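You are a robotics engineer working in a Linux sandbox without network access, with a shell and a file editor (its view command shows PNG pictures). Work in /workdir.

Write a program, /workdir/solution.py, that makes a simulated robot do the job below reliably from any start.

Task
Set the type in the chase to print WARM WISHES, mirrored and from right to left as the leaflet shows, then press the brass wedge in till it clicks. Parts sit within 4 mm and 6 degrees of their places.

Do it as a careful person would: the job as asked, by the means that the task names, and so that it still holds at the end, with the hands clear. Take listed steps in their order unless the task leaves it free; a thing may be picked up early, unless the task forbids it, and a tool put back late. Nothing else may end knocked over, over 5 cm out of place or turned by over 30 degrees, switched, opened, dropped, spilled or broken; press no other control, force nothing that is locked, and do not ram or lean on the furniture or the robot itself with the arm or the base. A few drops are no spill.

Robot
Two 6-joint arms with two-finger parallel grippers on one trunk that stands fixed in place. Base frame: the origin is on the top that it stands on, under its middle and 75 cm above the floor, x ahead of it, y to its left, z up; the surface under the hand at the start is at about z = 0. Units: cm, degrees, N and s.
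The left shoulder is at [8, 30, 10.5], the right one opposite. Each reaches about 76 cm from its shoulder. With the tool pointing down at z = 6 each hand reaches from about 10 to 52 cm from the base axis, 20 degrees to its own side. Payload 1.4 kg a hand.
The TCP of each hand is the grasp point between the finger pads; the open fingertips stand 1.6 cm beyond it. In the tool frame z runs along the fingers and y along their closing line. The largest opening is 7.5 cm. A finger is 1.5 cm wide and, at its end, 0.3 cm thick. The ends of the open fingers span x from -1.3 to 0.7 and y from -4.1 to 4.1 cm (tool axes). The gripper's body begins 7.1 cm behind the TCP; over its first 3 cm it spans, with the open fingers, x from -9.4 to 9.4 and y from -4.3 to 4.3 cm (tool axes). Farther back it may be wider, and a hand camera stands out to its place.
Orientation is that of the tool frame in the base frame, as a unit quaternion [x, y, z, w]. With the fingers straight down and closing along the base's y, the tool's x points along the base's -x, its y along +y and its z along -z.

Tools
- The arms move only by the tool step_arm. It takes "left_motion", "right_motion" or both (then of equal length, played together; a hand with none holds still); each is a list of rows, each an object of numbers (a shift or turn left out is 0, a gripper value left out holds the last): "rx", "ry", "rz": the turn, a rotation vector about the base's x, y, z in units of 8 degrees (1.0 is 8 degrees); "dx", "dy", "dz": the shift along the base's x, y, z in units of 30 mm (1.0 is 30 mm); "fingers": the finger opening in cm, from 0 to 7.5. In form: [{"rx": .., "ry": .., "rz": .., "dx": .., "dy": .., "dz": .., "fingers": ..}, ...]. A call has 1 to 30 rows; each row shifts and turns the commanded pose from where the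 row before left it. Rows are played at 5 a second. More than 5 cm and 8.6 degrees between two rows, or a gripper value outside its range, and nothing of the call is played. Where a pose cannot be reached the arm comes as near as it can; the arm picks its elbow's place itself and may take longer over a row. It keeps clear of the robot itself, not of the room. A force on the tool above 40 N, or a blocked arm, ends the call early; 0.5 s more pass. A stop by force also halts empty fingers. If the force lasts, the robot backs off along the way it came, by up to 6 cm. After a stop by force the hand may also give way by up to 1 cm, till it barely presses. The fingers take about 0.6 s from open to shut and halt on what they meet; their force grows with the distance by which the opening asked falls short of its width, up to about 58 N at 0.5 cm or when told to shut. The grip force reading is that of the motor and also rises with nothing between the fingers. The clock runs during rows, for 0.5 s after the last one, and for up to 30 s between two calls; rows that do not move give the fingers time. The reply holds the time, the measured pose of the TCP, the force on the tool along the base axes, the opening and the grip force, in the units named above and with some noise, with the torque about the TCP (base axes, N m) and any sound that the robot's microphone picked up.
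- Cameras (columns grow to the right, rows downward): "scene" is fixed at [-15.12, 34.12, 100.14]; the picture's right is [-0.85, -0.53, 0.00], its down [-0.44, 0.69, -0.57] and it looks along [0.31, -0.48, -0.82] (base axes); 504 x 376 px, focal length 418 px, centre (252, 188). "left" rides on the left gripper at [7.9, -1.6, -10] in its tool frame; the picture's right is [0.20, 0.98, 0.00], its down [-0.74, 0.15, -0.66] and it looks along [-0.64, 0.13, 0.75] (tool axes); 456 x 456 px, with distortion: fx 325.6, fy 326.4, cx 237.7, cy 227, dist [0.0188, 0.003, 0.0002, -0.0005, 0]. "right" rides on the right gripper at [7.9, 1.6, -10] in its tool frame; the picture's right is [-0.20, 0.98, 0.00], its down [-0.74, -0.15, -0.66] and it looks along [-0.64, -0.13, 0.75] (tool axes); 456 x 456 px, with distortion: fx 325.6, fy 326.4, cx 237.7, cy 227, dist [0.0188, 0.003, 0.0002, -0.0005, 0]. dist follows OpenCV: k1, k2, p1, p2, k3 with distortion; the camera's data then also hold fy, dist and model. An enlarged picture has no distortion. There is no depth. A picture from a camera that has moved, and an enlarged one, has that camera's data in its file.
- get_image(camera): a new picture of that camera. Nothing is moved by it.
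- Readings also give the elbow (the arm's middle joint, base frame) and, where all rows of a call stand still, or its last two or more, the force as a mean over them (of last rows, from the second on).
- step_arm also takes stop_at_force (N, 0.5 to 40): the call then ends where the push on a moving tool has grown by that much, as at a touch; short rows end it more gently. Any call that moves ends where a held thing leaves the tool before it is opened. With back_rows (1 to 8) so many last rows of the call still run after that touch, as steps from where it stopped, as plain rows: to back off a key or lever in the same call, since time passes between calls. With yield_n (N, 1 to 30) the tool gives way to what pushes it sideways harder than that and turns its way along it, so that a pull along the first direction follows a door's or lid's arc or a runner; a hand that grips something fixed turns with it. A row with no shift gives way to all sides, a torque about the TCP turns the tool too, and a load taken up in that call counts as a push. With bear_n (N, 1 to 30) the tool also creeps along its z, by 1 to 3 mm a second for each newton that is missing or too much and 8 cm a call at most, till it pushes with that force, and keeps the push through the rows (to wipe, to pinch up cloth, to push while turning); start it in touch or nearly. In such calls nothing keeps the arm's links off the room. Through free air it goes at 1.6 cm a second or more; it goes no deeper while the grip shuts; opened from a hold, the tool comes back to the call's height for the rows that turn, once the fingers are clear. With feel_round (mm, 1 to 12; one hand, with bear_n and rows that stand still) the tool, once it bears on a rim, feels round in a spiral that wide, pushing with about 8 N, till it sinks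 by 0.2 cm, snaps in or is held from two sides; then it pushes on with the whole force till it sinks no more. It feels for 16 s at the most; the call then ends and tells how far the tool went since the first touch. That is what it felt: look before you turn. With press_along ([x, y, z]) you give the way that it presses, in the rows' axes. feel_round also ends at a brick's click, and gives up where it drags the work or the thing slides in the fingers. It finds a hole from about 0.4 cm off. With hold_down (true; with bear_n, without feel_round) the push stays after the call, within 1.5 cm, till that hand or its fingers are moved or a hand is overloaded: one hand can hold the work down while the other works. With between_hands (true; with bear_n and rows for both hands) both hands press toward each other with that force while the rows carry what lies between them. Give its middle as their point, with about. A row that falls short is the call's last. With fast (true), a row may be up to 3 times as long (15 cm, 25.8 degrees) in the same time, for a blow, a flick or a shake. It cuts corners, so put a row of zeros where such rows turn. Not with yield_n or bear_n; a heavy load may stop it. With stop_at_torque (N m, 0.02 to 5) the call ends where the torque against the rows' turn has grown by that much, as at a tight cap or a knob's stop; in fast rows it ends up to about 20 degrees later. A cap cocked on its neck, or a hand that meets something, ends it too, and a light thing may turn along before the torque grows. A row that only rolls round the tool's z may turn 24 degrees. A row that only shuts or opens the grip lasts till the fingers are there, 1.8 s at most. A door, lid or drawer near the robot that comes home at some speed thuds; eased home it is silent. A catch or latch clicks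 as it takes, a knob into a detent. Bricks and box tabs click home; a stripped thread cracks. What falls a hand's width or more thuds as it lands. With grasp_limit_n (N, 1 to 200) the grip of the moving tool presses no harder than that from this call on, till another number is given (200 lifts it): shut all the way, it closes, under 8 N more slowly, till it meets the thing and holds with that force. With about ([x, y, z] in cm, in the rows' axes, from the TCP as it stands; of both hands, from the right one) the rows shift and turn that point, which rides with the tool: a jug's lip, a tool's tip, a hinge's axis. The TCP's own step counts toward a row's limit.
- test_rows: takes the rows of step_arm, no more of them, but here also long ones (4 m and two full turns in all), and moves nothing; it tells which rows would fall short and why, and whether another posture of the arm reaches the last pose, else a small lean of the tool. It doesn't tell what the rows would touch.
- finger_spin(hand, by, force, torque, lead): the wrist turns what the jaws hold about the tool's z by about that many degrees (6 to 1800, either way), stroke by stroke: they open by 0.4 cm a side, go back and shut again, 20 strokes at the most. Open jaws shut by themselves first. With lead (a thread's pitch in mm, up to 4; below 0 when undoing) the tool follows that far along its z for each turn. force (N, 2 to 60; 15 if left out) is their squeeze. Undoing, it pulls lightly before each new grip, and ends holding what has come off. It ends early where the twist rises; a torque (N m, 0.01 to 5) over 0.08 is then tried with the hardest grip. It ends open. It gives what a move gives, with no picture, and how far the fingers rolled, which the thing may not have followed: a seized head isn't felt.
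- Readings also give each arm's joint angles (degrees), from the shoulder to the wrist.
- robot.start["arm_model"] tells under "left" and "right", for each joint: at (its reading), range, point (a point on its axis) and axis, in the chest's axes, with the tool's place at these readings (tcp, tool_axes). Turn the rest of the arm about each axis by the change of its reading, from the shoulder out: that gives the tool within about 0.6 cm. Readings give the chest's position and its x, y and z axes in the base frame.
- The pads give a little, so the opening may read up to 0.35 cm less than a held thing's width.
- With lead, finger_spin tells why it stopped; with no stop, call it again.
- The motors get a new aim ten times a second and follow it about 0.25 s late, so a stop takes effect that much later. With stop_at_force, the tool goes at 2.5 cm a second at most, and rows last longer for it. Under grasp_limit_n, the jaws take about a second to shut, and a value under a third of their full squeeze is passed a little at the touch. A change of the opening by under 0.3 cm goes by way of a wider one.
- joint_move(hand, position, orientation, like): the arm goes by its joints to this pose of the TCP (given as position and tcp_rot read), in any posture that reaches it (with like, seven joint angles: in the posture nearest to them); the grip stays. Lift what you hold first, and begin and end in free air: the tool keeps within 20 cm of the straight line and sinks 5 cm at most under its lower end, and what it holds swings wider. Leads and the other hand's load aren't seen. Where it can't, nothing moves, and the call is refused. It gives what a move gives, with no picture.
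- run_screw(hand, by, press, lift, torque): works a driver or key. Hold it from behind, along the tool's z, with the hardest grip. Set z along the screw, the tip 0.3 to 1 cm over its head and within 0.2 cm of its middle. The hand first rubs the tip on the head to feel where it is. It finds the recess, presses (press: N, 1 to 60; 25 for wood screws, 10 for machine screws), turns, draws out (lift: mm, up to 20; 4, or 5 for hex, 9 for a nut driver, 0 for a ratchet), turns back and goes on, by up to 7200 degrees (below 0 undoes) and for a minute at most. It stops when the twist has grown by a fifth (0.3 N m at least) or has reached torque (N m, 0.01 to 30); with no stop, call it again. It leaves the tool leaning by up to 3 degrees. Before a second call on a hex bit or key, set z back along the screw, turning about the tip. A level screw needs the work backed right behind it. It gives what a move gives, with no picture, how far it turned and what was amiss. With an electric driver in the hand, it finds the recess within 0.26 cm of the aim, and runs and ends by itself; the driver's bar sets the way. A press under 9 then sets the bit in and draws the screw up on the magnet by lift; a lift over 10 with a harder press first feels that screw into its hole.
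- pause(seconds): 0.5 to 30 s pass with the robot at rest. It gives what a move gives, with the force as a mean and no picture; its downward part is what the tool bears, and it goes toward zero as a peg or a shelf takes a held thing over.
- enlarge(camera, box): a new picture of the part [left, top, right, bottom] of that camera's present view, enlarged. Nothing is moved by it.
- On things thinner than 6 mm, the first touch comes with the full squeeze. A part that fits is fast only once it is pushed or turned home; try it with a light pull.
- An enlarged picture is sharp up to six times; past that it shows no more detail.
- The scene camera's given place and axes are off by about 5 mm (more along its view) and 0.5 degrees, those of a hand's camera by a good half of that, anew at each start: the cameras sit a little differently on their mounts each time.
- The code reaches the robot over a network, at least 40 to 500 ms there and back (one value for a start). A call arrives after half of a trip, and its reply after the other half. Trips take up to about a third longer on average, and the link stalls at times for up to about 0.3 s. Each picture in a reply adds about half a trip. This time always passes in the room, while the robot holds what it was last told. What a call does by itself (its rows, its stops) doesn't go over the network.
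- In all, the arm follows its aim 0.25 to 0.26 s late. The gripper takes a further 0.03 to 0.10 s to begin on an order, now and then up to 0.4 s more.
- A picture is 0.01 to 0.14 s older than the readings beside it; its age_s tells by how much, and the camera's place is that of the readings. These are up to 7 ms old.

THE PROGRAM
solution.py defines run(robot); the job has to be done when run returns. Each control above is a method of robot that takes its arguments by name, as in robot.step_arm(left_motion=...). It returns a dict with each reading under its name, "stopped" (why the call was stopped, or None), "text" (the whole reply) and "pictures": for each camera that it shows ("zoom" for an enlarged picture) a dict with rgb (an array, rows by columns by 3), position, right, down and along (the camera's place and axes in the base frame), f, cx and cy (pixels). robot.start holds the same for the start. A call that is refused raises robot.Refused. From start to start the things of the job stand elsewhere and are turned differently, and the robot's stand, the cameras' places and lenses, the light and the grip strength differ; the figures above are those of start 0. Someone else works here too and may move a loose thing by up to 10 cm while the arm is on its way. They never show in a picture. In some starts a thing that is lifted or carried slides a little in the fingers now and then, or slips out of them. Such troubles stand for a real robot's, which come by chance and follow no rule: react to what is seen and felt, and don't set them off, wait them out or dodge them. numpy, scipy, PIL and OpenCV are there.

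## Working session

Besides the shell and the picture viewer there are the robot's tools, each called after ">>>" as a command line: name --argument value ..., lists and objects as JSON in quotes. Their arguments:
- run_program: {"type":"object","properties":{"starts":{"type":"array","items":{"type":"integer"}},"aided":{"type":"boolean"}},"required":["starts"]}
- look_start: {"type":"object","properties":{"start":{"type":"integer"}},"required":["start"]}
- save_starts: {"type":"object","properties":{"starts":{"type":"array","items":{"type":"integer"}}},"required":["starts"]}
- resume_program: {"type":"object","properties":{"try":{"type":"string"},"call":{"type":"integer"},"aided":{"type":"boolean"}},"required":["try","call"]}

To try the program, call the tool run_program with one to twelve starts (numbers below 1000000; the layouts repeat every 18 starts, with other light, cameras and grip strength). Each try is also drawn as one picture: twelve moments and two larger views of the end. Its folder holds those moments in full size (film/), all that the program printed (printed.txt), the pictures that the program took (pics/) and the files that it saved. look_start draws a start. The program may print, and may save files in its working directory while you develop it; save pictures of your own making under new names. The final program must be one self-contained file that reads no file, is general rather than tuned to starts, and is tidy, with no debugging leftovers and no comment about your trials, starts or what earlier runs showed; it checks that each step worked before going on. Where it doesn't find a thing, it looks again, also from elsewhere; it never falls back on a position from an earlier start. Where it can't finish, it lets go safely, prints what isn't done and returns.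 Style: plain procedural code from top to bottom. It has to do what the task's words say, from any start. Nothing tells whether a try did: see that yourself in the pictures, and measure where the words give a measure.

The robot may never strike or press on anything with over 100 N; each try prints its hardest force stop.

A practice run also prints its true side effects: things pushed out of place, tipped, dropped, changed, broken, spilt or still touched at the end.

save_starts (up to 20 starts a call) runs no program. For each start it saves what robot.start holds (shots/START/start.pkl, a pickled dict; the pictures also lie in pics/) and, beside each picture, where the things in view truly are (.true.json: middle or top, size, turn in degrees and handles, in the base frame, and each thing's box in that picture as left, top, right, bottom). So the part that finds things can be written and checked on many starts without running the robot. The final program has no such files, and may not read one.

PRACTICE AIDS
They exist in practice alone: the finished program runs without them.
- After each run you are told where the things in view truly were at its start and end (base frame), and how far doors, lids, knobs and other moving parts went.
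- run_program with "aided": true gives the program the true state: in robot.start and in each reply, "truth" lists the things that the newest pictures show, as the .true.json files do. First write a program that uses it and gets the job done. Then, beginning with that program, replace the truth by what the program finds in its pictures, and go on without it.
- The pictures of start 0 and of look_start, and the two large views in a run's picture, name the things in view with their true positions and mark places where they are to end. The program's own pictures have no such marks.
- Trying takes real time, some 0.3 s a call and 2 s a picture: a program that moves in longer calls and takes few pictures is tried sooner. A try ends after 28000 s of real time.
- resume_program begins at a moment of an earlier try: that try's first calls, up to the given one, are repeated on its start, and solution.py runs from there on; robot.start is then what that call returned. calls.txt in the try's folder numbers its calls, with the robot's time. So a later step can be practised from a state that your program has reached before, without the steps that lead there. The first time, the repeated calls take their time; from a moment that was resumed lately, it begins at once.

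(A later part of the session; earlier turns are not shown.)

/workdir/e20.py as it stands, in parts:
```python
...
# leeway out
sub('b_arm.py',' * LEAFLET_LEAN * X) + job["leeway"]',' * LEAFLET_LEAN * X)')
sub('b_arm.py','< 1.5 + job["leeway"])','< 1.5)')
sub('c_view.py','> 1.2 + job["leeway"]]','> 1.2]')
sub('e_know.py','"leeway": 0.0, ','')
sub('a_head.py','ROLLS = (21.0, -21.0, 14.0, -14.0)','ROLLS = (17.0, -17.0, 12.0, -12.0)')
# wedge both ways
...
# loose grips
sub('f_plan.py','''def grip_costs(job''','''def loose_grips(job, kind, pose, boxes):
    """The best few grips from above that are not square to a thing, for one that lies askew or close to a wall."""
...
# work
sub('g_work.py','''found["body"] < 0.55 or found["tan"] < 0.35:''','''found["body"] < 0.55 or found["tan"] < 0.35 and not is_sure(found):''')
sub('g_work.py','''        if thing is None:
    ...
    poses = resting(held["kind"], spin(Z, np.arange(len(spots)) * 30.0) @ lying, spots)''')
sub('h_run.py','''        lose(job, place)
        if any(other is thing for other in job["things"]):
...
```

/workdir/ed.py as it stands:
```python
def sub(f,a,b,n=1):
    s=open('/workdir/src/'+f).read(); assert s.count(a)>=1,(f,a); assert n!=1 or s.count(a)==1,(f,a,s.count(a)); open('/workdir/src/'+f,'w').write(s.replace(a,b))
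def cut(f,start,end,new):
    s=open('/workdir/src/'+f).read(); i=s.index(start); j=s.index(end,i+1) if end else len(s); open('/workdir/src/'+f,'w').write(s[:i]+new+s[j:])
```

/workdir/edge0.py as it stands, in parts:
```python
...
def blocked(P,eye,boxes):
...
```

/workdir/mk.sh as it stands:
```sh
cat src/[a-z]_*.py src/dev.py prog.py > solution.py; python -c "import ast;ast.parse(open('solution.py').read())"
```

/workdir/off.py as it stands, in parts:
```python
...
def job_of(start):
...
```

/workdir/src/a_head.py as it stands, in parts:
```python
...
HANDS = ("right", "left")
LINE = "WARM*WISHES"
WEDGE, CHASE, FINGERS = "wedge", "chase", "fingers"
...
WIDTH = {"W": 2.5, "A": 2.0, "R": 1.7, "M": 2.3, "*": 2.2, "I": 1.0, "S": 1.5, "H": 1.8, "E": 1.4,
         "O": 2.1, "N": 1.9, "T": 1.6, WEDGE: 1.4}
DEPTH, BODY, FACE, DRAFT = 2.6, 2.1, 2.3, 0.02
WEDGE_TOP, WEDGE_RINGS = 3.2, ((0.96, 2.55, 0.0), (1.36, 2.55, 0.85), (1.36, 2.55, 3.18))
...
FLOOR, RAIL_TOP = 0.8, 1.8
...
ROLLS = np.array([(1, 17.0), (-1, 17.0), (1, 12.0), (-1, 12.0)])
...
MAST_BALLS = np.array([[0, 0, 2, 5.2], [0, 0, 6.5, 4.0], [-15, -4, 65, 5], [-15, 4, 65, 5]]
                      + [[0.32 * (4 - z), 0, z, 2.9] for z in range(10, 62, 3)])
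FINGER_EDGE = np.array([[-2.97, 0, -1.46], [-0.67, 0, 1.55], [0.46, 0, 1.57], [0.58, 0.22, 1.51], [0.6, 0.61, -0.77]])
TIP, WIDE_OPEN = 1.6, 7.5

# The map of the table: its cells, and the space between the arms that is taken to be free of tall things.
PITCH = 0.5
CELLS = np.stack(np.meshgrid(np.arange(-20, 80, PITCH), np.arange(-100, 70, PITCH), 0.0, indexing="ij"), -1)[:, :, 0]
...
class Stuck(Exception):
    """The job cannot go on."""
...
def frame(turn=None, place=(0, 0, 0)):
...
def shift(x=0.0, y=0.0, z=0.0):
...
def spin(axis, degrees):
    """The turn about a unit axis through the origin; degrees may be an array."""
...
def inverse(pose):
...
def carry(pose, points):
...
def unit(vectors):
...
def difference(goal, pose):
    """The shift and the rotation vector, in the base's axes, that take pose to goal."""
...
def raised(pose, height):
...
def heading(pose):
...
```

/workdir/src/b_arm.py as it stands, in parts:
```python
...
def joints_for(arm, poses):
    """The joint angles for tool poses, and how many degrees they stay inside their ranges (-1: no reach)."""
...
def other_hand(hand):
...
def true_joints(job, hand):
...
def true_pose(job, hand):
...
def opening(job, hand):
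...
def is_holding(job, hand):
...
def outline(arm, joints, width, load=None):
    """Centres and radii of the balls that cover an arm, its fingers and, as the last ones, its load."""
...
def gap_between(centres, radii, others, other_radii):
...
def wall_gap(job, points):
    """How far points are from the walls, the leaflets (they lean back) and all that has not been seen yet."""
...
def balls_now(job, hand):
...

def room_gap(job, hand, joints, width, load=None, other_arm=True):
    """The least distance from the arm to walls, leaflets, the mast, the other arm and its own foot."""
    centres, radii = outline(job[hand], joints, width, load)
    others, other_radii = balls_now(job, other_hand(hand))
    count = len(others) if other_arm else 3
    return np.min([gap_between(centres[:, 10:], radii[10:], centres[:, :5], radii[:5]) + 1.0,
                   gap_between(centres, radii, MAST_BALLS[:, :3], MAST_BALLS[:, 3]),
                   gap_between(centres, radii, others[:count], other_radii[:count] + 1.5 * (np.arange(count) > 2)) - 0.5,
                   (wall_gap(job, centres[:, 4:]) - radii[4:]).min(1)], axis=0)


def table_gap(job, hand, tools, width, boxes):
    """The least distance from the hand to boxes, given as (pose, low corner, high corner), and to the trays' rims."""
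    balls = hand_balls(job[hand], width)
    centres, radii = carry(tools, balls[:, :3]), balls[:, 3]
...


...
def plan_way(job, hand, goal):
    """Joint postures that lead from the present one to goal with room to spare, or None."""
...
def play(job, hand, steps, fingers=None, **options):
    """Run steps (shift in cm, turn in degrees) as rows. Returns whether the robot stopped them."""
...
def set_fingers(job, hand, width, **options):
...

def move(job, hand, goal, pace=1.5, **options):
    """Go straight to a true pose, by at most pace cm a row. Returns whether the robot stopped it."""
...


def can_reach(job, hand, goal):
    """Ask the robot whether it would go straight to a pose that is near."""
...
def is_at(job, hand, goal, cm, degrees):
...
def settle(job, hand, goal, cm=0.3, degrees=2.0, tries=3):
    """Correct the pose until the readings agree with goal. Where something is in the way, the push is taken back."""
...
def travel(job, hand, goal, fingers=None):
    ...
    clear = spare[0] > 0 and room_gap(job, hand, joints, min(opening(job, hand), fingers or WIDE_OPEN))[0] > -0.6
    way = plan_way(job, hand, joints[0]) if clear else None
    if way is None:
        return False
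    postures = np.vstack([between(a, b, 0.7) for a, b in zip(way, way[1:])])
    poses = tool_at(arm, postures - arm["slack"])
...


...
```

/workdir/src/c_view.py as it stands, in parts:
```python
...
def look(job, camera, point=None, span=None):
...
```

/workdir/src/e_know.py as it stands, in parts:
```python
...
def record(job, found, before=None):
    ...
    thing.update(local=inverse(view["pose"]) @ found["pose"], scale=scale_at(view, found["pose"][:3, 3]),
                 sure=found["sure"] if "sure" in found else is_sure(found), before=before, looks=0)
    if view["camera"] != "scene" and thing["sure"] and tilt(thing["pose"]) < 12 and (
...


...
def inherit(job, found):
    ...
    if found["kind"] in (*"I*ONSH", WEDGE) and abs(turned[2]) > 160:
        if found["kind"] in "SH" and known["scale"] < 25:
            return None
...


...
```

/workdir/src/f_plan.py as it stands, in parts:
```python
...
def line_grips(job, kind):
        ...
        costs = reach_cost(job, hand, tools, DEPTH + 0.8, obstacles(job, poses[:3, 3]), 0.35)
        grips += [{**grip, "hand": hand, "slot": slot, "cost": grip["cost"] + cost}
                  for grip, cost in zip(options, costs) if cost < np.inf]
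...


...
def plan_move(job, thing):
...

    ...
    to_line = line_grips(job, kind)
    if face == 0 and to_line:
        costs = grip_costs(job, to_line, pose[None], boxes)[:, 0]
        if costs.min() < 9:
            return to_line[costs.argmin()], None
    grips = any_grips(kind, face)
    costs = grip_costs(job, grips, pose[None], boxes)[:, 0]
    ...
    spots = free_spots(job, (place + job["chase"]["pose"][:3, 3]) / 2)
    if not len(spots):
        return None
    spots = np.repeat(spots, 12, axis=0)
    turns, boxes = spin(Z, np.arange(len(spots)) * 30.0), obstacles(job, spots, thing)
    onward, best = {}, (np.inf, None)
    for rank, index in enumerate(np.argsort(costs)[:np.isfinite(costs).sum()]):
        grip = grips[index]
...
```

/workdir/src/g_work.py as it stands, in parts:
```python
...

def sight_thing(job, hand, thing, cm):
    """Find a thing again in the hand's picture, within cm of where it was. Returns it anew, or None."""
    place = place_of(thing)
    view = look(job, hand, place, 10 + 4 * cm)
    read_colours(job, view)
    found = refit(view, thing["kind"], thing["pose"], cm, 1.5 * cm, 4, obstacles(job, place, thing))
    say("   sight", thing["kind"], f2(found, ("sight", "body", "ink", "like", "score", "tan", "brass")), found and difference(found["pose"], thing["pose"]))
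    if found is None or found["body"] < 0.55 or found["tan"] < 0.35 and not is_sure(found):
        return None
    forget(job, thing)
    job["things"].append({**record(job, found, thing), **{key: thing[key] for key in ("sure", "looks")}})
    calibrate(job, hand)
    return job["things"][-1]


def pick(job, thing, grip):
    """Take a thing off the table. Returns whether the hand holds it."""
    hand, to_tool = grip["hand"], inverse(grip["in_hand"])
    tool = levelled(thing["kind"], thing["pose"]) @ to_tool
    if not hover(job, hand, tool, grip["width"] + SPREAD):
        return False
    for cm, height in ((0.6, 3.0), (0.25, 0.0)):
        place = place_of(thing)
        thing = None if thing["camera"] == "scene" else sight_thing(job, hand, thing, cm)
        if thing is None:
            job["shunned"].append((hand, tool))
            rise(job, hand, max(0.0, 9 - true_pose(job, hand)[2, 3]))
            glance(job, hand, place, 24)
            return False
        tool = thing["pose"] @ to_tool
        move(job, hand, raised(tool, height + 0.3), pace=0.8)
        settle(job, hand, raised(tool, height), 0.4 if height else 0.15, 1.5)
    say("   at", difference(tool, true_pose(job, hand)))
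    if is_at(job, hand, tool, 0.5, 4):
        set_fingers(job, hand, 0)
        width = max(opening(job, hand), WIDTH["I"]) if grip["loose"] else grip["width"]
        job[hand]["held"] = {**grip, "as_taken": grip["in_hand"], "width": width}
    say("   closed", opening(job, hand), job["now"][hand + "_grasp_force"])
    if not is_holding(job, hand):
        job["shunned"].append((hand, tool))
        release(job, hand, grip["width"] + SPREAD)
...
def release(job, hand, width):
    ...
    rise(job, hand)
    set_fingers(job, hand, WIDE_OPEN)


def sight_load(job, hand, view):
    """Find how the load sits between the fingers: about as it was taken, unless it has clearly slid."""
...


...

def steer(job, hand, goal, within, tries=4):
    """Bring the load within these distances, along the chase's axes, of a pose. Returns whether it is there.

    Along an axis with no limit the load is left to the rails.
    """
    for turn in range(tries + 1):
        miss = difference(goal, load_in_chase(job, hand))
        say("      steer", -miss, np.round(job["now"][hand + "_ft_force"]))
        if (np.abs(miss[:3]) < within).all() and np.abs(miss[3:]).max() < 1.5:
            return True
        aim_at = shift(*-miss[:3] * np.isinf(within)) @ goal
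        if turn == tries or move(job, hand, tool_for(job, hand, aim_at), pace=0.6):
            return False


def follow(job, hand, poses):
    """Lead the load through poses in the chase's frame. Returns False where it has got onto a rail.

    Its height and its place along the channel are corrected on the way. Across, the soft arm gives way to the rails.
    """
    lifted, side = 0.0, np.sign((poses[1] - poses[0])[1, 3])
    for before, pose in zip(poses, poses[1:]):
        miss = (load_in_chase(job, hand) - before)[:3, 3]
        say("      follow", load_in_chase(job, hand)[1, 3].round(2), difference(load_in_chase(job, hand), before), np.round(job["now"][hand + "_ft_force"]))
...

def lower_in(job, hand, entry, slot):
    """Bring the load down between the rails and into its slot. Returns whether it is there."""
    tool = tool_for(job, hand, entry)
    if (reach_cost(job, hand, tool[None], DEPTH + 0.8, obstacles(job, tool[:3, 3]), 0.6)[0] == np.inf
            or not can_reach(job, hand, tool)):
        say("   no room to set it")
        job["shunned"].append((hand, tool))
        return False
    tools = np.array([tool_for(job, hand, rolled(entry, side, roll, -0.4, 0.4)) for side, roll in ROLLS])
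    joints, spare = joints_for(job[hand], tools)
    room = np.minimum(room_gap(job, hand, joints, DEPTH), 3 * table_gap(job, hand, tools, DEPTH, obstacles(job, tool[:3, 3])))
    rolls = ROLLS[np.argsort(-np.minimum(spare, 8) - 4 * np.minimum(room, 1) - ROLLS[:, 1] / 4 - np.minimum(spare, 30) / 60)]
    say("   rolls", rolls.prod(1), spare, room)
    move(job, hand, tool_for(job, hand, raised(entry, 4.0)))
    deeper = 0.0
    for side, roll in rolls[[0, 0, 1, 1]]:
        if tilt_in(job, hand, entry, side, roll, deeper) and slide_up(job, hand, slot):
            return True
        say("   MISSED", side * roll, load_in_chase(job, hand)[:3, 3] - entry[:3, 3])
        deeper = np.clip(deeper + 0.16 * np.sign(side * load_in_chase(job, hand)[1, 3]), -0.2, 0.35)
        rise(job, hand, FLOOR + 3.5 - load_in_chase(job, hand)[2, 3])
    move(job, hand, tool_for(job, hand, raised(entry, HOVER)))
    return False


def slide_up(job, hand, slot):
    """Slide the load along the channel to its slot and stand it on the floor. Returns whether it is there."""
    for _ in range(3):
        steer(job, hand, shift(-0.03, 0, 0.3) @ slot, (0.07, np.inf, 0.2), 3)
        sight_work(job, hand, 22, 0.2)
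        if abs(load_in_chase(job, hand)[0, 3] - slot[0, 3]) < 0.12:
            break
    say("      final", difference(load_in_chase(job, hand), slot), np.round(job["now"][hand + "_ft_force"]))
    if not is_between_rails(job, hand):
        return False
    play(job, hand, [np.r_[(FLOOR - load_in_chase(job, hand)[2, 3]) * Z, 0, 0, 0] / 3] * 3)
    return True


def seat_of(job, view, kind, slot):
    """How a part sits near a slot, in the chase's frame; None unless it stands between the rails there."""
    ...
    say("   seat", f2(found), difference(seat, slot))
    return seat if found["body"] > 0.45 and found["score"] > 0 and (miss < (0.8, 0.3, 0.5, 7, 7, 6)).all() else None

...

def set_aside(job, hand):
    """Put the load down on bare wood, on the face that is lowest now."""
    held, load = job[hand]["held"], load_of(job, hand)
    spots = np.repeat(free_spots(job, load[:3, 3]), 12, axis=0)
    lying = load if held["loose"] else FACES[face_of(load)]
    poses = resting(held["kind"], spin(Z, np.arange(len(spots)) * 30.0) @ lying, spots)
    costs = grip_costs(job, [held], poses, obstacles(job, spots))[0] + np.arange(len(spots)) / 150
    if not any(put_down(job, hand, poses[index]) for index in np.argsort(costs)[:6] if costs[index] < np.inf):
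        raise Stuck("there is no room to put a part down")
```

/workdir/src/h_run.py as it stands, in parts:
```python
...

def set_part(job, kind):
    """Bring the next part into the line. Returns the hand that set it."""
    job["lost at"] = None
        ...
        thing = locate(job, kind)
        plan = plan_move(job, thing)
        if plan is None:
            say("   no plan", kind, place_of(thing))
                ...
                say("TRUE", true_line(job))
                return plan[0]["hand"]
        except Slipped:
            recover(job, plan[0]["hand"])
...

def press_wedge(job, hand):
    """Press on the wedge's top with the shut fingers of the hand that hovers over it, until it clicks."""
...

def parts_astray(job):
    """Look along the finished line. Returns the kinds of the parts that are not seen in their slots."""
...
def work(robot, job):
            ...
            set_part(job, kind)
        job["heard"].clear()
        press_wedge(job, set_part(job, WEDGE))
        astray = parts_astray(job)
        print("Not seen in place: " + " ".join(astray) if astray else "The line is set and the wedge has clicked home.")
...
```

```bash
cd /workdir && cp -r src src_020 && cat > e1.py <<'EOF'
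from ed import *
sub('a_head.py','TIP, WIDE_OPEN = 1.6, 7.5\n','TIP, WIDE_OPEN = 1.6, 7.5\nFOOT_PLATE = np.array([2.2, 9.1, 4.45])\n')
cut('b_arm.py','def room_gap','def table_gap','''def room_gap(job, hand, joints, width, load=None, other_arm=True):
    """The least distance from the arm to walls, leaflets, the mast, the other arm and its own foot."""
    centres, radii = outline(job[hand], joints, width, load)
    others, other_radii = balls_now(job, other_hand(hand))
    count = len(others) if other_arm else 3
    plates = [np.maximum(np.abs(centres[:, 10:] - job[side]["points"][0] * (X + Y)) - FOOT_PLATE, 0) for side in HANDS]
    return np.min([gap_between(centres[:, 10:], radii[10:], centres[:, :5], radii[:5]) - 0.1,
                   (np.linalg.norm(plates, axis=-1) - radii[10:]).min((0, 2)) - 1.3,
                   gap_between(centres, radii, MAST_BALLS[:, :3], MAST_BALLS[:, 3]),
                   gap_between(centres, radii, others[:count], other_radii[:count] + 1.5 * (np.arange(count) > 2)) - 0.5,
                   (wall_gap(job, centres[:, 4:]) - radii[4:]).min(1)], axis=0)


''')
sub('b_arm.py','''    way = plan_way(job, hand, joints[0]) if clear else None
    if way is None:
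        return False
''','''    if clear and fingers and fingers < opening(job, hand) - 0.3:
        set_fingers(job, hand, fingers)
    way = plan_way(job, hand, joints[0]) if clear else None
    if way is None:
        return False
''')
sub('b_arm.py','''def move(job''','''def open_wide(job, hand):
    """Open the fingers as far as there is room for them."""
    for width in (WIDE_OPEN, 6.0, 4.5):
        if width < opening(job, hand) + 0.3 or room_gap(job, hand, true_joints(job, hand), width)[0] > 0:
            break
    if width > opening(job, hand) + 0.3:
        set_fingers(job, hand, width)


def move(job''')

# planning
sub('f_plan.py','''"slot": slot, "cost": grip["cost"] + cost}''','''"slot": slot, "cost": grip["cost"] + cost + max(0, abs(grip["lean"]) - 26) / 2.5}''')
sub('f_plan.py','''    if face == 0 and to_line:
        costs = grip_costs(job, to_line, pose[None], boxes)[:, 0]
        if costs.min() < 9:
            return to_line[costs.argmin()], None
''','''    best = np.inf, None
    if face == 0 and to_line:
        costs = grip_costs(job, to_line, pose[None], boxes)[:, 0]
        if costs.min() < np.inf:
            best = costs.min() - 4, (to_line[costs.argmin()], None)
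        if best[0] < min(grip["cost"] for grip in to_line):
            return best[1]
''')
sub('f_plan.py','''    if not len(spots):
        return None
''','''    if not len(spots):
        return best[1]
''')
sub('f_plan.py','''    onward, best = {}, (np.inf, None)
''','''    onward = {}
''')

# handling
cut('g_work.py','def sight_thing','def sight_load','''def sight_thing(job, hand, thing, cm):
    """Find a thing again in the hand's picture, within cm of where it was. Returns it anew, or None.

    S and H look much the same upside down, so each sight adds to the evidence for one way round.
    """
    kind, place = thing["kind"], place_of(thing)
    view, boxes = look(job, hand, place, 10 + 4 * cm), obstacles(job, place, thing)
    read_colours(job, view)
    found = refit(view, kind, thing["pose"], cm, 1.5 * cm, 4, boxes)
    say("   sight", kind, f2(found, ("sight", "body", "ink", "like", "score", "tan", "brass")), found and difference(found["pose"], thing["pose"]))
    if found is None or found["body"] < 0.55 or found["tan"] < 0.35 and not is_sure(found):
        return None
    evidence = thing["evidence"]
    if kind in "SH":
        ways = [refit(view, kind, found["pose"] @ spin(Z, turn), 0.08, 0.3, 1.5, boxes) or found for turn in (0, 180)]
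        evidence += ways[0]["score"] - ways[1]["score"]
        say("   way round", kind, round(evidence, 2), [(round(w["score"], 2), round(w["ink"], 2), round(w["like"], 2)) for w in ways], true_turn(job, kind, found["pose"]))
        if evidence < -0.5:
            found, evidence = ways[1], -evidence
    forget(job, thing)
    job["things"].append({**record(job, found, thing), "sure": thing["sure"], "looks": thing["looks"], "evidence": evidence})
    calibrate(job, hand)
    return job["things"][-1]


def pick(job, thing, grip):
    """Take a thing off the table. Returns whether the hand holds it."""
    hand, to_tool, lying = grip["hand"], inverse(grip["in_hand"]), levelled(thing["kind"], thing["pose"])
    tool = lying @ to_tool
    if not hover(job, hand, tool, grip["width"] + SPREAD):
        return False
    for cm, height in ((0.6, 3.0), (0.25, 0.0)):
        place = place_of(thing)
        thing = None if thing["camera"] == "scene" else sight_thing(job, hand, thing, cm)
        if thing is None or np.linalg.norm(difference(thing["pose"], lying)[3:]) > 90:
            rise(job, hand, max(0.0, 9 - true_pose(job, hand)[2, 3]))
            if thing is None:
                job["shunned"].append((hand, tool))
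                glance(job, hand, place, 24)
            return False
        tool = thing["pose"] @ to_tool
        move(job, hand, raised(tool, height + 0.3), pace=0.8)
        settle(job, hand, raised(tool, height), 0.4 if height else 0.15, 1.5)
    say("   at", difference(tool, true_pose(job, hand)))
    if is_at(job, hand, tool, 0.5, 4):
        set_fingers(job, hand, 0)
        width = max(opening(job, hand), WIDTH["I"]) if grip["loose"] else grip["width"]
        job[hand]["held"] = {**grip, "as_taken": grip["in_hand"], "width": width, "from": thing["pose"]}
    say("   closed", opening(job, hand), job["now"][hand + "_grasp_force"])
    if not is_holding(job, hand):
        job["shunned"].append((hand, tool))
        release(job, hand, grip["width"] + SPREAD)
        return False
    forget(job, thing)
    rise(job, hand)
    return True


def release(job, hand, width):
    job[hand]["held"] = None
    set_fingers(job, hand, width)
    rise(job, hand)
    open_wide(job, hand)


''')
sub('e_know.py','before=before, looks=0)','before=before, looks=0,\n                 evidence=before["evidence"] if before else 0.0)')
sub('e_know.py','known["scale"] < 25:','known["evidence"] < 0.5:')
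cut('g_work.py','def steer','def follow','''def steer(job, hand, goal, within, tries=4):
    """Bring the load within these distances, along the chase's axes, of a pose. Returns False where it is blocked.

    Along an axis with no limit the load is left to the rails. A push that gets it no farther is taken back.
    """
    unmade = np.zeros(3)
    for turn in range(tries + 1):
        miss = difference(goal, load_in_chase(job, hand))
        say("      steer", -miss, np.round(job["now"][hand + "_ft_force"]))
        if (np.abs(miss[:3]) < within).all() and np.abs(miss[3:]).max() < 1.5:
            break
        if turn > 1 and np.linalg.norm(unmade) > 1.4:
            play(job, hand, [np.r_[0.5 * unit(unmade) - unmade, 0, 0, 0] / 2] * 2)
            say("      blocked", unmade)
            return False
        tool = tool_for(job, hand, shift(*-miss[:3] * np.isinf(within)) @ goal)
        if turn == tries or move(job, hand, tool, pace=0.6):
            break
        unmade += difference(tool, true_pose(job, hand))[:3]
    return True


''')
cut('g_work.py','def lower_in','def seat_of','''def lower_in(job, hand, entry, slot):
    """Bring the load down between the rails and into its slot. Returns whether it is there."""
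    tool = tool_for(job, hand, entry)
    tools = np.array([tool] + [tool_for(job, hand, rolled(entry, side, roll, -0.4, 0.4)) for side, roll in ROLLS])
    joints, spare = joints_for(job[hand], tools)
    gaps = table_gap(job, hand, tools, DEPTH, obstacles(job, tool[:3, 3]))
    room = np.minimum(room_gap(job, hand, joints, DEPTH), 3 * gaps)[1:]
    merit = np.minimum(spare[1:], 8) + 4 * np.minimum(room, 1) + ROLLS[:, 1] / 4 + np.minimum(spare[1:], 30) / 60
    say("   rolls", spare, gaps, room)
    rolls = []
    if gaps[0] > -0.7 and can_reach(job, hand, tool):
        move(job, hand, tool_for(job, hand, raised(entry, 4.0)))
        rolls = [ROLLS[index] for index in np.argsort(-merit) if can_reach(job, hand, tools[index + 1])]
    if not rolls:
        say("   no room to set it")
        job["shunned"].append((hand, tool))
    deeper = 0.1 * (job[hand]["held"]["kind"] == WEDGE)
    for side, roll in np.repeat(rolls[:2], 2, axis=0):
        if tilt_in(job, hand, entry, side, roll, deeper) and slide_up(job, hand, slot):
            return True
        say("   MISSED", side * roll, load_in_chase(job, hand)[:3, 3] - entry[:3, 3])
        deeper = np.clip(deeper + 0.16 * np.sign(side * load_in_chase(job, hand)[1, 3]), -0.2, 0.35)
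        rise(job, hand, FLOOR + 3.5 - load_in_chase(job, hand)[2, 3])
    rise(job, hand, FLOOR + HOVER - load_in_chase(job, hand)[2, 3])
    return False


def slide_up(job, hand, slot):
    """Slide the load along the channel to its slot and stand it on the floor. Returns whether it stands there."""
    for _ in range(3):
        free = steer(job, hand, shift(-0.03, 0, 0.3) @ slot, (0.07, np.inf, 0.2), 3)
        sight_work(job, hand, 22, 0.2)
        if not free or abs(load_in_chase(job, hand)[0, 3] - slot[0, 3]) < 0.12:
            break
    if is_between_rails(job, hand):
        steer(job, hand, slot, (np.inf, np.inf, 0.12), 2)
    say("      final", difference(load_in_chase(job, hand), slot), np.round(job["now"][hand + "_ft_force"]))
    return is_between_rails(job, hand) and load_in_chase(job, hand)[2, 3] < FLOOR + 0.45


''')
sub('g_work.py','''    return seat if found["body"] > 0.45 and found["score"] > 0 and (miss''','''    plain = found["body"] > (0.75 if kind == WEDGE else 0.45) and found["score"] > 0
    return seat if plain and (miss''')
cut('g_work.py','def set_aside',None,'''def set_aside(job, hand):
    """Put the load down on bare wood, on the face that is lowest now, or else back where it was."""
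    held, load = job[hand]["held"], load_of(job, hand)
    spots = np.repeat(free_spots(job, load[:3, 3]), 12, axis=0)
    lying = held["from"] if held["loose"] else FACES[face_of(load)]
    for lag in (0, 6, -6, 13, -13):
        turns = spin(Z, np.arange(len(spots)) * 30.0) @ lying @ spin(held["in_hand"][1, :3], lag)
        poses = resting(held["kind"], turns, spots)
        costs = grip_costs(job, [held], poses, obstacles(job, spots))[0] + np.arange(len(spots)) / 150
        if any(put_down(job, hand, poses[index]) for index in np.argsort(costs)[:4] if costs[index] < np.inf):
            return
    if not put_down(job, hand, held["from"]):
        raise Stuck("there is no room to put a part down")


''')

sub('h_run.py','''    set_fingers(job, hand, WIDE_OPEN)
    lose(job, place)''','''    open_wide(job, hand)
    lose(job, place)''')
sub('h_run.py','''def set_part(job, kind):
    """Bring the next part into the line. Returns the hand that set it."""''','''def slot_filled_by(job, thing):
    """The next slot, if the thing stands in it already."""
    seat = inverse(job["chase"]["pose"]) @ thing["pose"]
    for slot, turn in product(slots_for(job, thing["kind"]), (0, 180) if thing["kind"] in "I*" else (0,)):
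        if (np.abs(difference(seat, slot @ spin(Z, turn))) < (0.5, 0.35, 0.5, 7, 7, 6)).all():
            return slot @ spin(Z, turn)
    return None


def set_part(job, kind):
    """Bring the next part into the line."""''')
sub('h_run.py','''        plan = plan_move(job, thing)
''','''        slot = slot_filled_by(job, thing)
        if slot is not None:
            say("   in its slot already")
            forget(job, thing)
            set_line(job, job["line"] + [(kind, slot)])
            return
        plan = plan_move(job, thing)
''')
sub('h_run.py','return plan[0]["hand"]\n','return\n')
cut('h_run.py','def press_wedge','def parts_astray','''def pressing_pose(turn, point):
    """The pose with this turn that has the lowest end of the shut fingertips at a point."""
    tips = carry(turn, FINGER_EDGE[1:3])
    return shift(*point - tips[tips[:, 2] < tips[:, 2].min() + 0.25].mean(0)) @ turn


def hover_to_press(job, top):
    """Bring a hand over the wedge's top, with its fingers as near to upright as can be. Returns that hand."""
    yaws, leans = np.array(list(product(range(0, 360, 30), (0, 8, -8, 16, -16, 26, -26, 38)))).T
    tools = np.array([pressing_pose(spin(Z, yaw) @ spin(Y, 180 - lean), top) for yaw, lean in zip(yaws, leans)])
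    costs = np.array([reach_cost(job, hand, tools, 1.0, obstacles(job, top)) + np.abs(leans) / 5
                      + np.abs(joints_for(job[hand], tools)[0] - true_joints(job, hand)).max(1) / 100 for hand in HANDS])
    for side, index in zip(*np.unravel_index(np.argsort(costs, axis=None)[:8], costs.shape)):
        if costs[side, index] < np.inf and hover(job, HANDS[side], tools[index]):
            say("   press with", HANDS[side], yaws[index], leans[index], costs[side, index])
            return HANDS[side]
    raise Stuck("no hand gets above the wedge")


def press_wedge(job):
    """Press on the wedge's top with shut fingers until it clicks. A wedge that is not in its gap is left alone."""
    slot = job["line"][-1][1]
    set_line(job, job["line"][:-1])
    hand = hover_to_press(job, carry(job["chase"]["pose"] @ slot, WEDGE_TOP * Z))
    job["heard"].clear()
    for force in (10, 14, 20, 25):
        open_wide(job, hand)
        for span, reach in ((40, 2), (22, 0.4)):
            view = look(job, hand, carry(job["chase"]["pose"], slot[:3, 3]), span)
            sight_chase(job, view, reach, boxes_of(WEDGE, job["chase"]["pose"] @ slot))
        seat = seat_of(job, view, WEDGE, slot)
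        if seat is None:
            break
        top = carry(job["chase"]["pose"], (seat[0, 3], 0, FLOOR + WEDGE_TOP))
        above = pressing_pose(frame(true_pose(job, hand)[:3, :3]), top + 0.6 * Z)
        set_fingers(job, hand, 0)
        move(job, hand, raised(above, 0.4), pace=0.8)
        settle(job, hand, above, 0.15)
        play(job, hand, np.zeros((14, 6)), bear_n=force, press_along=[0, 0, -1])
        say("   PRESS", force, difference(true_pose(job, hand), above), job["heard"])
        play(job, hand, [np.r_[0.5 * Z, 0, 0, 0]] * 5)
        move(job, hand, raised(above, HOVER))
        if has_clicked(job):
            set_line(job, job["line"] + [(WEDGE, slot)])
            return
    lose(job, carry(job["chase"]["pose"], slot[:3, 3]))
    locate_chase(job)


''')
sub('h_run.py','''        job["heard"].clear()
        press_wedge(job, set_part(job, WEDGE))
''','''        for _ in range(3):
            set_part(job, WEDGE)
            press_wedge(job)
            if has_clicked(job):
                break
        else:
            raise Stuck("the wedge has not clicked")
''')
open('src/dev.py','a').write('''
def true_turn(job, kind, pose):
    c=[x for x in truth(job) if kind_of(x['name'])==kind and apart(np.array(x['centre']),pose[:3,3])<2.5]
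    return c and 'true %d tilt %s'%((c[0]['yaw']-heading(pose)+90)%360-90, c[0]['tilt'])
''')
EOF
python e1.py && sh mk.sh && python -c "import solution" && cat t28.py | head -30; ls shots | head -30; ls shots/5 shots/5/pics
```

```text
from off import *
d=load(sys.argv[1]); job=d['job']; kind=sys.argv[2]; set_line(job,job['line'])
t=max([t for t in job['things'] if t['kind']==kind and t['sure']],key=lambda t:t['score'])
print([(x['kind'],x['sure'],np.round(place_of(x),1).tolist()) for x in job['things'] if apart(place_of(x),place_of(t))<14])
pose=levelled(kind,t['pose']); print('heading',heading(pose),'face',face_of(pose),'room',on_map(job['room'],place_of(t)))
boxes=obstacles(job,place_of(t),t)
for g in any_grips(kind,face_of(pose)):
    h=g['hand']; tool=(pose@inverse(g['in_hand']))[None]; w=g['width']+SPREAD
    j,s=joints_for(job[h],tool); j2,s2=joints_for(job[h],raised(tool,HOVER))
    if min(s[0],s2[0])>-0.5:
        c,r=outline(job[h],j,w); o,orad=balls_now(job,other_hand(h))
        print(h,g['lean'],'%4.0f'%heading(tool[0]),'table %.1f'%table_gap(job,h,tool,w,boxes)[0],'spare %.0f %.0f'%(s[0],s2[0]),'own %.1f'%gap_between(c[:,10:],r[10:],c[:,:5],r[:5])[0],'oth %.1f'%(gap_between(c,r,o[:3],orad[:3])[0]-.5),'wall %.1f'%(wall_gap(job,c[:,4:])-r[4:]).min(),'hover %.1f'%room_gap(job,h,j2,w,other_arm=False)[0])
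print(free_spots(job,place_of(t))[:3])
0
1
10
11
12
13
14
15
16
17
2
3
4
5
6
7
8
9
shots/5:
pics
start.pkl

shots/5/pics:
000_left.json
000_left.png
000_left.true.json
000_right.json
000_right.png
000_right.true.json
000_scene.json
000_scene.png
000_scene.true.json
```

```bash
cd /workdir && cat > e2.py <<'EOF'
from ed import *
sub('h_run.py','''    job["heard"].clear()
    for force''','''    for force''')
sub('h_run.py','''    """Press on the wedge's top with shut fingers until it clicks. A wedge that is not in its gap is left alone."""''','''    """Press on the wedge's top with shut fingers. Returns whether it has clicked; one that is not in its gap is left alone."""''')
sub('h_run.py','''slot)])
            return
    lose(job, carry(job["chase"]["pose"], slot[:3, 3]))
    locate_chase(job)
''','''slot)])
            return True
    lose(job, carry(job["chase"]["pose"], slot[:3, 3]))
    locate_chase(job)
    return False
''')
sub('h_run.py','''        for _ in range(3):
            set_part(job, WEDGE)
            press_wedge(job)
            if has_clicked(job):
''','''        job["heard"].clear()
        for _ in range(3):
            set_part(job, WEDGE)
            if press_wedge(job):
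''')
EOF
python e2.py && sh mk.sh && cat > t30.py <<'EOF'
from off import *
import json, off
off.say=lambda *a:None
for s in map(int,sys.argv[1:]):
    start=pickle.load(open(f'shots/{s}/start.pkl','rb')); job=job_of(start); tr={}
    for f in glob.glob(f'shots/{s}/pics/*.true.json'):
        d=json.load(open(f)); d=d['things'] if isinstance(d,dict) else d
        for t in d: tr[(t['name'],tuple(t['centre']))]=t
    job['room'][:]=30; job['wood'][:]=(CELLS[...,0]>5)&(CELLS[...,0]<42)&(abs(CELLS[...,1])<40)
    for t in tr.values():
        k=kind_of(t['name'])
        if k==CHASE: job['chase']=dict(kind=k,pose=shift(*t['centre'])@spin(Z,t['yaw'])@shift(z=-.9))
        elif k and t['tilt']<5: job['things'].append(dict(kind=k,pose=shift(*t['centre'])@spin(Z,t['yaw'])@shift(z=-SHAPES[k]['size'][2]/2),sure=True,scale=30))
    if not job['chase']: print(s,'no chase'); continue
    out=f"{s}: "
    for k in [*LINE,WEDGE]:
        c=[t for t in job['things'] if t['kind']==k]; lg=line_grips(job,k)
        out+=k[0]+'[%.0f]'%min([g['cost'] for g in lg],default=99)
        if c:
            p=plan_move(job,c[0]); forget(job,c[0])
            out+=(f"NOPLAN{place_of(c[0])[:2].round()}" if p is None else f"{p[0]['hand'][0]}{int(p[0]['lean'])}{'L'*p[0]['loose']}{'>'*(p[1] is not None)}")
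        out+=' '
        set_line(job,job['line']+[(k,slots_for(job,k)[0])])
    print(out,flush=True)
EOF
(python t30.py 0 1 2 3 4 5 6 7 8 > /tmp/a.txt 2>&1 &  python t30.py 9 10 11 12 13 14 15 16 17 > /tmp/b.txt 2>&1; wait); cat /tmp/a.txt /tmp/b.txt
```

```text
0: W[0]r14 A[0]r0 R[0]l26> M[0]r14> *[0]r0 W[0]r0 I[1]r0 S[0]r0 H[0]r0 E[0]r0 S[0]r0> w[0]r14 
1: W[0]r0 A[0]r-12 R[0]l26 M[0]r0 *[0]l14 W[0]r-12 I[1]r14 S[0]r0> H[0]r0 E[0]r0> S[0]r0> w[0]r0 
2: W[0]r26> A[0]r0 R[0]l0> M[0]r0 *[0]r0 W[0]r0 I[2]r14 S[0]r0> H[0]r14> E[1] S[1]r0> w[0]r0 
3: W[0]r14 A[0]r0 R[0]l0> M[0]r-24 *[0]l26 W[0]r0 I[1]r0 S[0]r0 H[0]r0 E[0]l14 S[0] w[1]l14 
4: W[0]r14> A[0]r0 R[0]l14 M[0]r0 *[0]l14 W[0]r0 I[1]l0 S[0]r0 H[0]r14 E[1]l0 S[0]r-24L> w[0] 
5: W[0]l0> A[0]r0 R[0]r0 M[0]r0 *[0]r0 W[0] I[2]r0 S[1]r0 H[1]r0 E[4]r0 S[5]r14 w[3]r-24 
6: W[0]l0> A[0]r-31L> R[0]l14 M[0]r0> *[0]l14 W[0]r14 I[2] S[0]r0> H[0]l0 E[1] S[0]l26 w[0] 
7: W[0]l26 A[0]r-12 R[0]l26 M[0] *[0] W[0]r0> I[1]r0 S[0]r0> H[0]r0 E[0]l0> S[0]r0 w[0]r0 
8: W[0]r26 A[0]r0 R[0]r0 M[0]r0 *[0]l26 W[0]r0 I[1]r0 S[0]r0> H[0]r0> E[0]r-24> S[0]r0 w[0]r0 
9: W[0]r26 A[0]r0 R[0]r14 M[0] *[0]r0 W[0]r0 I[1] S[0]r-31> H[0]r0 E[0]r0 S[0]r0 w[0]r0 
10: W[0]l14> A[0] R[0]r0> M[0]r0 *[0]l14 W[0]r0 I[1]r0 S[1]r14 H[0]r14 E[1]r0 S[0]r14 w[0]l14 
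11: W[0]r14 A[0]r0 R[0]r0 M[0]r0 *[0] W[0] I[1]r0 S[0]r14 H[0]r0 E[0]r26 S[0]r0 w[0]r0 
12: W[0]r0> A[0]r0 R[0]r0> M[0]r0> *[0]r14 W[1]r0 I[2]l0 S[1]r0 H[0]l0 E[1]l0 S[0]r0> w[0]l14 
13: W[0]r-31L> A[0]r0 R[0]r-12 M[0]r14 *[0]r0 W[0]r0> I[1]r0 S[0]r0 H[0]r0 E[0]r0 S[0]r26> w[0]r0 
14: W[0]l0 A[0]r0 R[0]l0 M[0] *[0] W[0]l14 I[1]l0 S[0]r0 H[0]r0 E[1]r-12> S[1]r0 w[1]l14 
15: W[0]r0 A[0]r0 R[0]l26 M[0]r0 *[0]l14 W[0]r0 I[1]l14 S[0]r-12 H[0]r0 E[0]r0 S[0]r0 w[1] 
16: W[0]r0 A[0]r0 R[0]l26 M[0] *[0]l14 W[0]r0 I[1]r0 S[0]r0 H[0]r0 E[0]r14 S[0]r0> w[0]r14 
17: W[0]l14> A[0]r0 R[0]l14 M[0]r-12> *[0]l14 W[0]r0 I[1]l0 S[0]r0 H[0] E[0]l0 S[0]r0 w[0]l14 
```

>>> run_program --starts '[5,14,40,46,48,49,36,43,45,47,51,53]' --aided true

```text
start 5: the simulator could not run this start; take another

start 14: the simulator could not run this start; take another

start 40: the simulator could not run this start; take another

start 46: the simulator could not run this start; take another

start 48: the simulator could not run this start; take another

start 49: the program ran to its end; ended at 705 s after 632 calls; force stops 0; side effects: none; picture: runs/023_start49/film.png
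truly, at the start (base frame, cm): type chase middle [18.8, -47.8, 0.9], turned 173.0 degrees; letter w block middle [15.1, -30.3, 1.2], turned -77.0 degrees; letter a block middle [15.6, -57.8, 1.2], turned -86.0 degrees; letter r block middle [13.1, -16.0, 1.2], turned -97.0 degrees; snowflake block middle [43.6, -37.5, 1.2], turned 116.0 degrees; letter w block middle [37.6, -57.1, 1.2], turned -5.0 degrees; letter i block middle [31.9, -6.5, 1.2], turned 92.0 degrees; letter s block middle [31.0, -37.0, 1.2], turned 177.0 degrees; letter h block middle [28.0, -56.6, 1.2], turned 45.0 degrees; letter e block middle [38.0, -33.3, 1.2], turned -146.0 degrees; letter s block middle [42.3, -68.8, 1.2], turned -8.0 degrees; brass wedge middle [42.7, -30.7, 1.6], turned -10.0 degrees; blue album page middle [44.5, 35.0, 2.0], turned -89.0 degrees; page rest middle [44.5, 35.0, 0.7], turned -90.0 degrees; teal album cover middle [44.5, 19.5, 2.3], turned -91.0 degrees; letter o block middle [35.5, -18.5, 1.6], turned -96.0 degrees
truly, at the end (base frame, cm): type chase middle [18.8, -47.8, 0.9], turned 173.0 degrees; letter w block middle [19.7, -48.0, 2.0], turned 173.0 degrees; letter a block middle [11.3, -47.0, 2.0], turned 173.0 degrees; letter r block middle [13.1, -47.2, 2.0], turned 173.0 degrees; letter m block middle [15.1, -47.5, 2.0], turned 173.0 degrees; snowflake block middle [17.4, -47.7, 2.0], turned 173.0 degrees; letter w block middle [9.1, -46.7, 2.0], turned 173.0 degrees; letter i block middle [21.4, -48.2, 2.0], turned -7.0 degrees; letter s block middle [27.4, -48.8, 2.0], turned 173.0 degrees; letter h block middle [24.3, -48.4, 2.0], turned 174.0 degrees; letter e block middle [26.0, -48.6, 2.0], turned 173.0 degrees; letter s block middle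 [22.7, -48.3, 2.0], turned 173.0 degrees; brass wedge middle [29.1, -49.0, 2.4], turned -7.0 degrees; thumb nut middle [28.5, 21.5, 0.7], turned -90.0 degrees; thumb nut middle [22.5, 21.5, 0.7], turned -90.0 degrees; pink word plate middle [26.0, 16.0, 0.4], turned -94.0 degrees
The line is set and the wedge has clicked home.
635

start 36: the simulator could not run this start; take another

start 43: the simulator could not run this start; take another

start 45: the simulator could not run this start; take another

start 47: the program ran to its end; ended at 771 s after 651 calls; force stops 0; side effects: none; picture: runs/023_start47/film.png
truly, at the start (base frame, cm): type chase middle [25.4, -23.4, 0.9], turned -90.0 degrees; letter w block middle [46.1, -3.2, 1.2], turned 163.0 degrees; letter a block middle [35.7, -13.1, 1.2], turned 41.0 degrees; letter r block middle [30.2, 0.5, 1.6], turned 152.0 degrees; letter m block middle [33.0, -21.9, 1.2], turned -132.0 degrees; snowflake block middle [15.3, -33.1, 1.2], turned 65.0 degrees; letter w block middle [43.4, -29.2, 1.3], turned 168.0 degrees; letter i block middle [38.7, -26.0, 1.4], turned -46.0 degrees; letter s block middle [43.5, -50.4, 1.2], turned 110.0 degrees; letter e block middle [40.2, 10.6, 1.2], turned -148.0 degrees; brass wedge middle [42.2, -17.8, 1.6], turned 112.0 degrees; printed proof card middle [39.9, -29.2, 0.1], turned -91.0 degrees; round album tag middle [44.5, 24.0, 1.8], turned -86.0 degrees; snowflake stud middle [32.8, 29.5, 0.4], turned -90.0 degrees; teal album cover middle [44.5, 39.5, 2.3], turned -91.0 degrees; paper leaf spray middle [31.0, 22.5, 1.1], turned -90.0 degrees
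truly, at the end (base frame, cm): type chase middle [25.4, -23.4, 0.9], turned -90.0 degrees; letter w block middle [25.5, -33.2, 2.0], turned -90.0 degrees; letter a block middle [25.4, -31.0, 2.0], turned -90.0 degrees; letter r block middle [25.5, -29.1, 2.0], turned -90.0 degrees; letter m block middle [25.4, -27.1, 2.0], turned -90.0 degrees; snowflake block middle [25.4, -24.9, 2.0], turned -90.0 degrees; letter w block middle [25.4, -22.5, 2.0], turned -90.0 degrees; letter i block middle [25.4, -20.8, 2.0], turned 90.0 degrees; letter s block middle [25.3, -14.6, 2.0], turned -89.0 degrees; letter h block middle [25.3, -17.9, 2.0], turned -90.0 degrees; letter e block middle [25.3, -16.3, 2.0], turned -90.0 degrees; letter s block middle [25.3, -19.5, 2.0], turned -90.0 degrees; brass wedge middle [25.3, -13.1, 2.4], turned 90.0 degrees; printed proof card middle [39.9, -29.2, 0.1], turned -91.0 degrees; letter t block middle [29.0, -49.8, 1.6], turned -88.0 degrees; red type tray middle [29.0, -49.8, 0.4], turned -90.0 degrees
Not seen in place: R
717

start 51: the simulator could not run this start; take another

start 53: the simulator could not run this start; take another
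```

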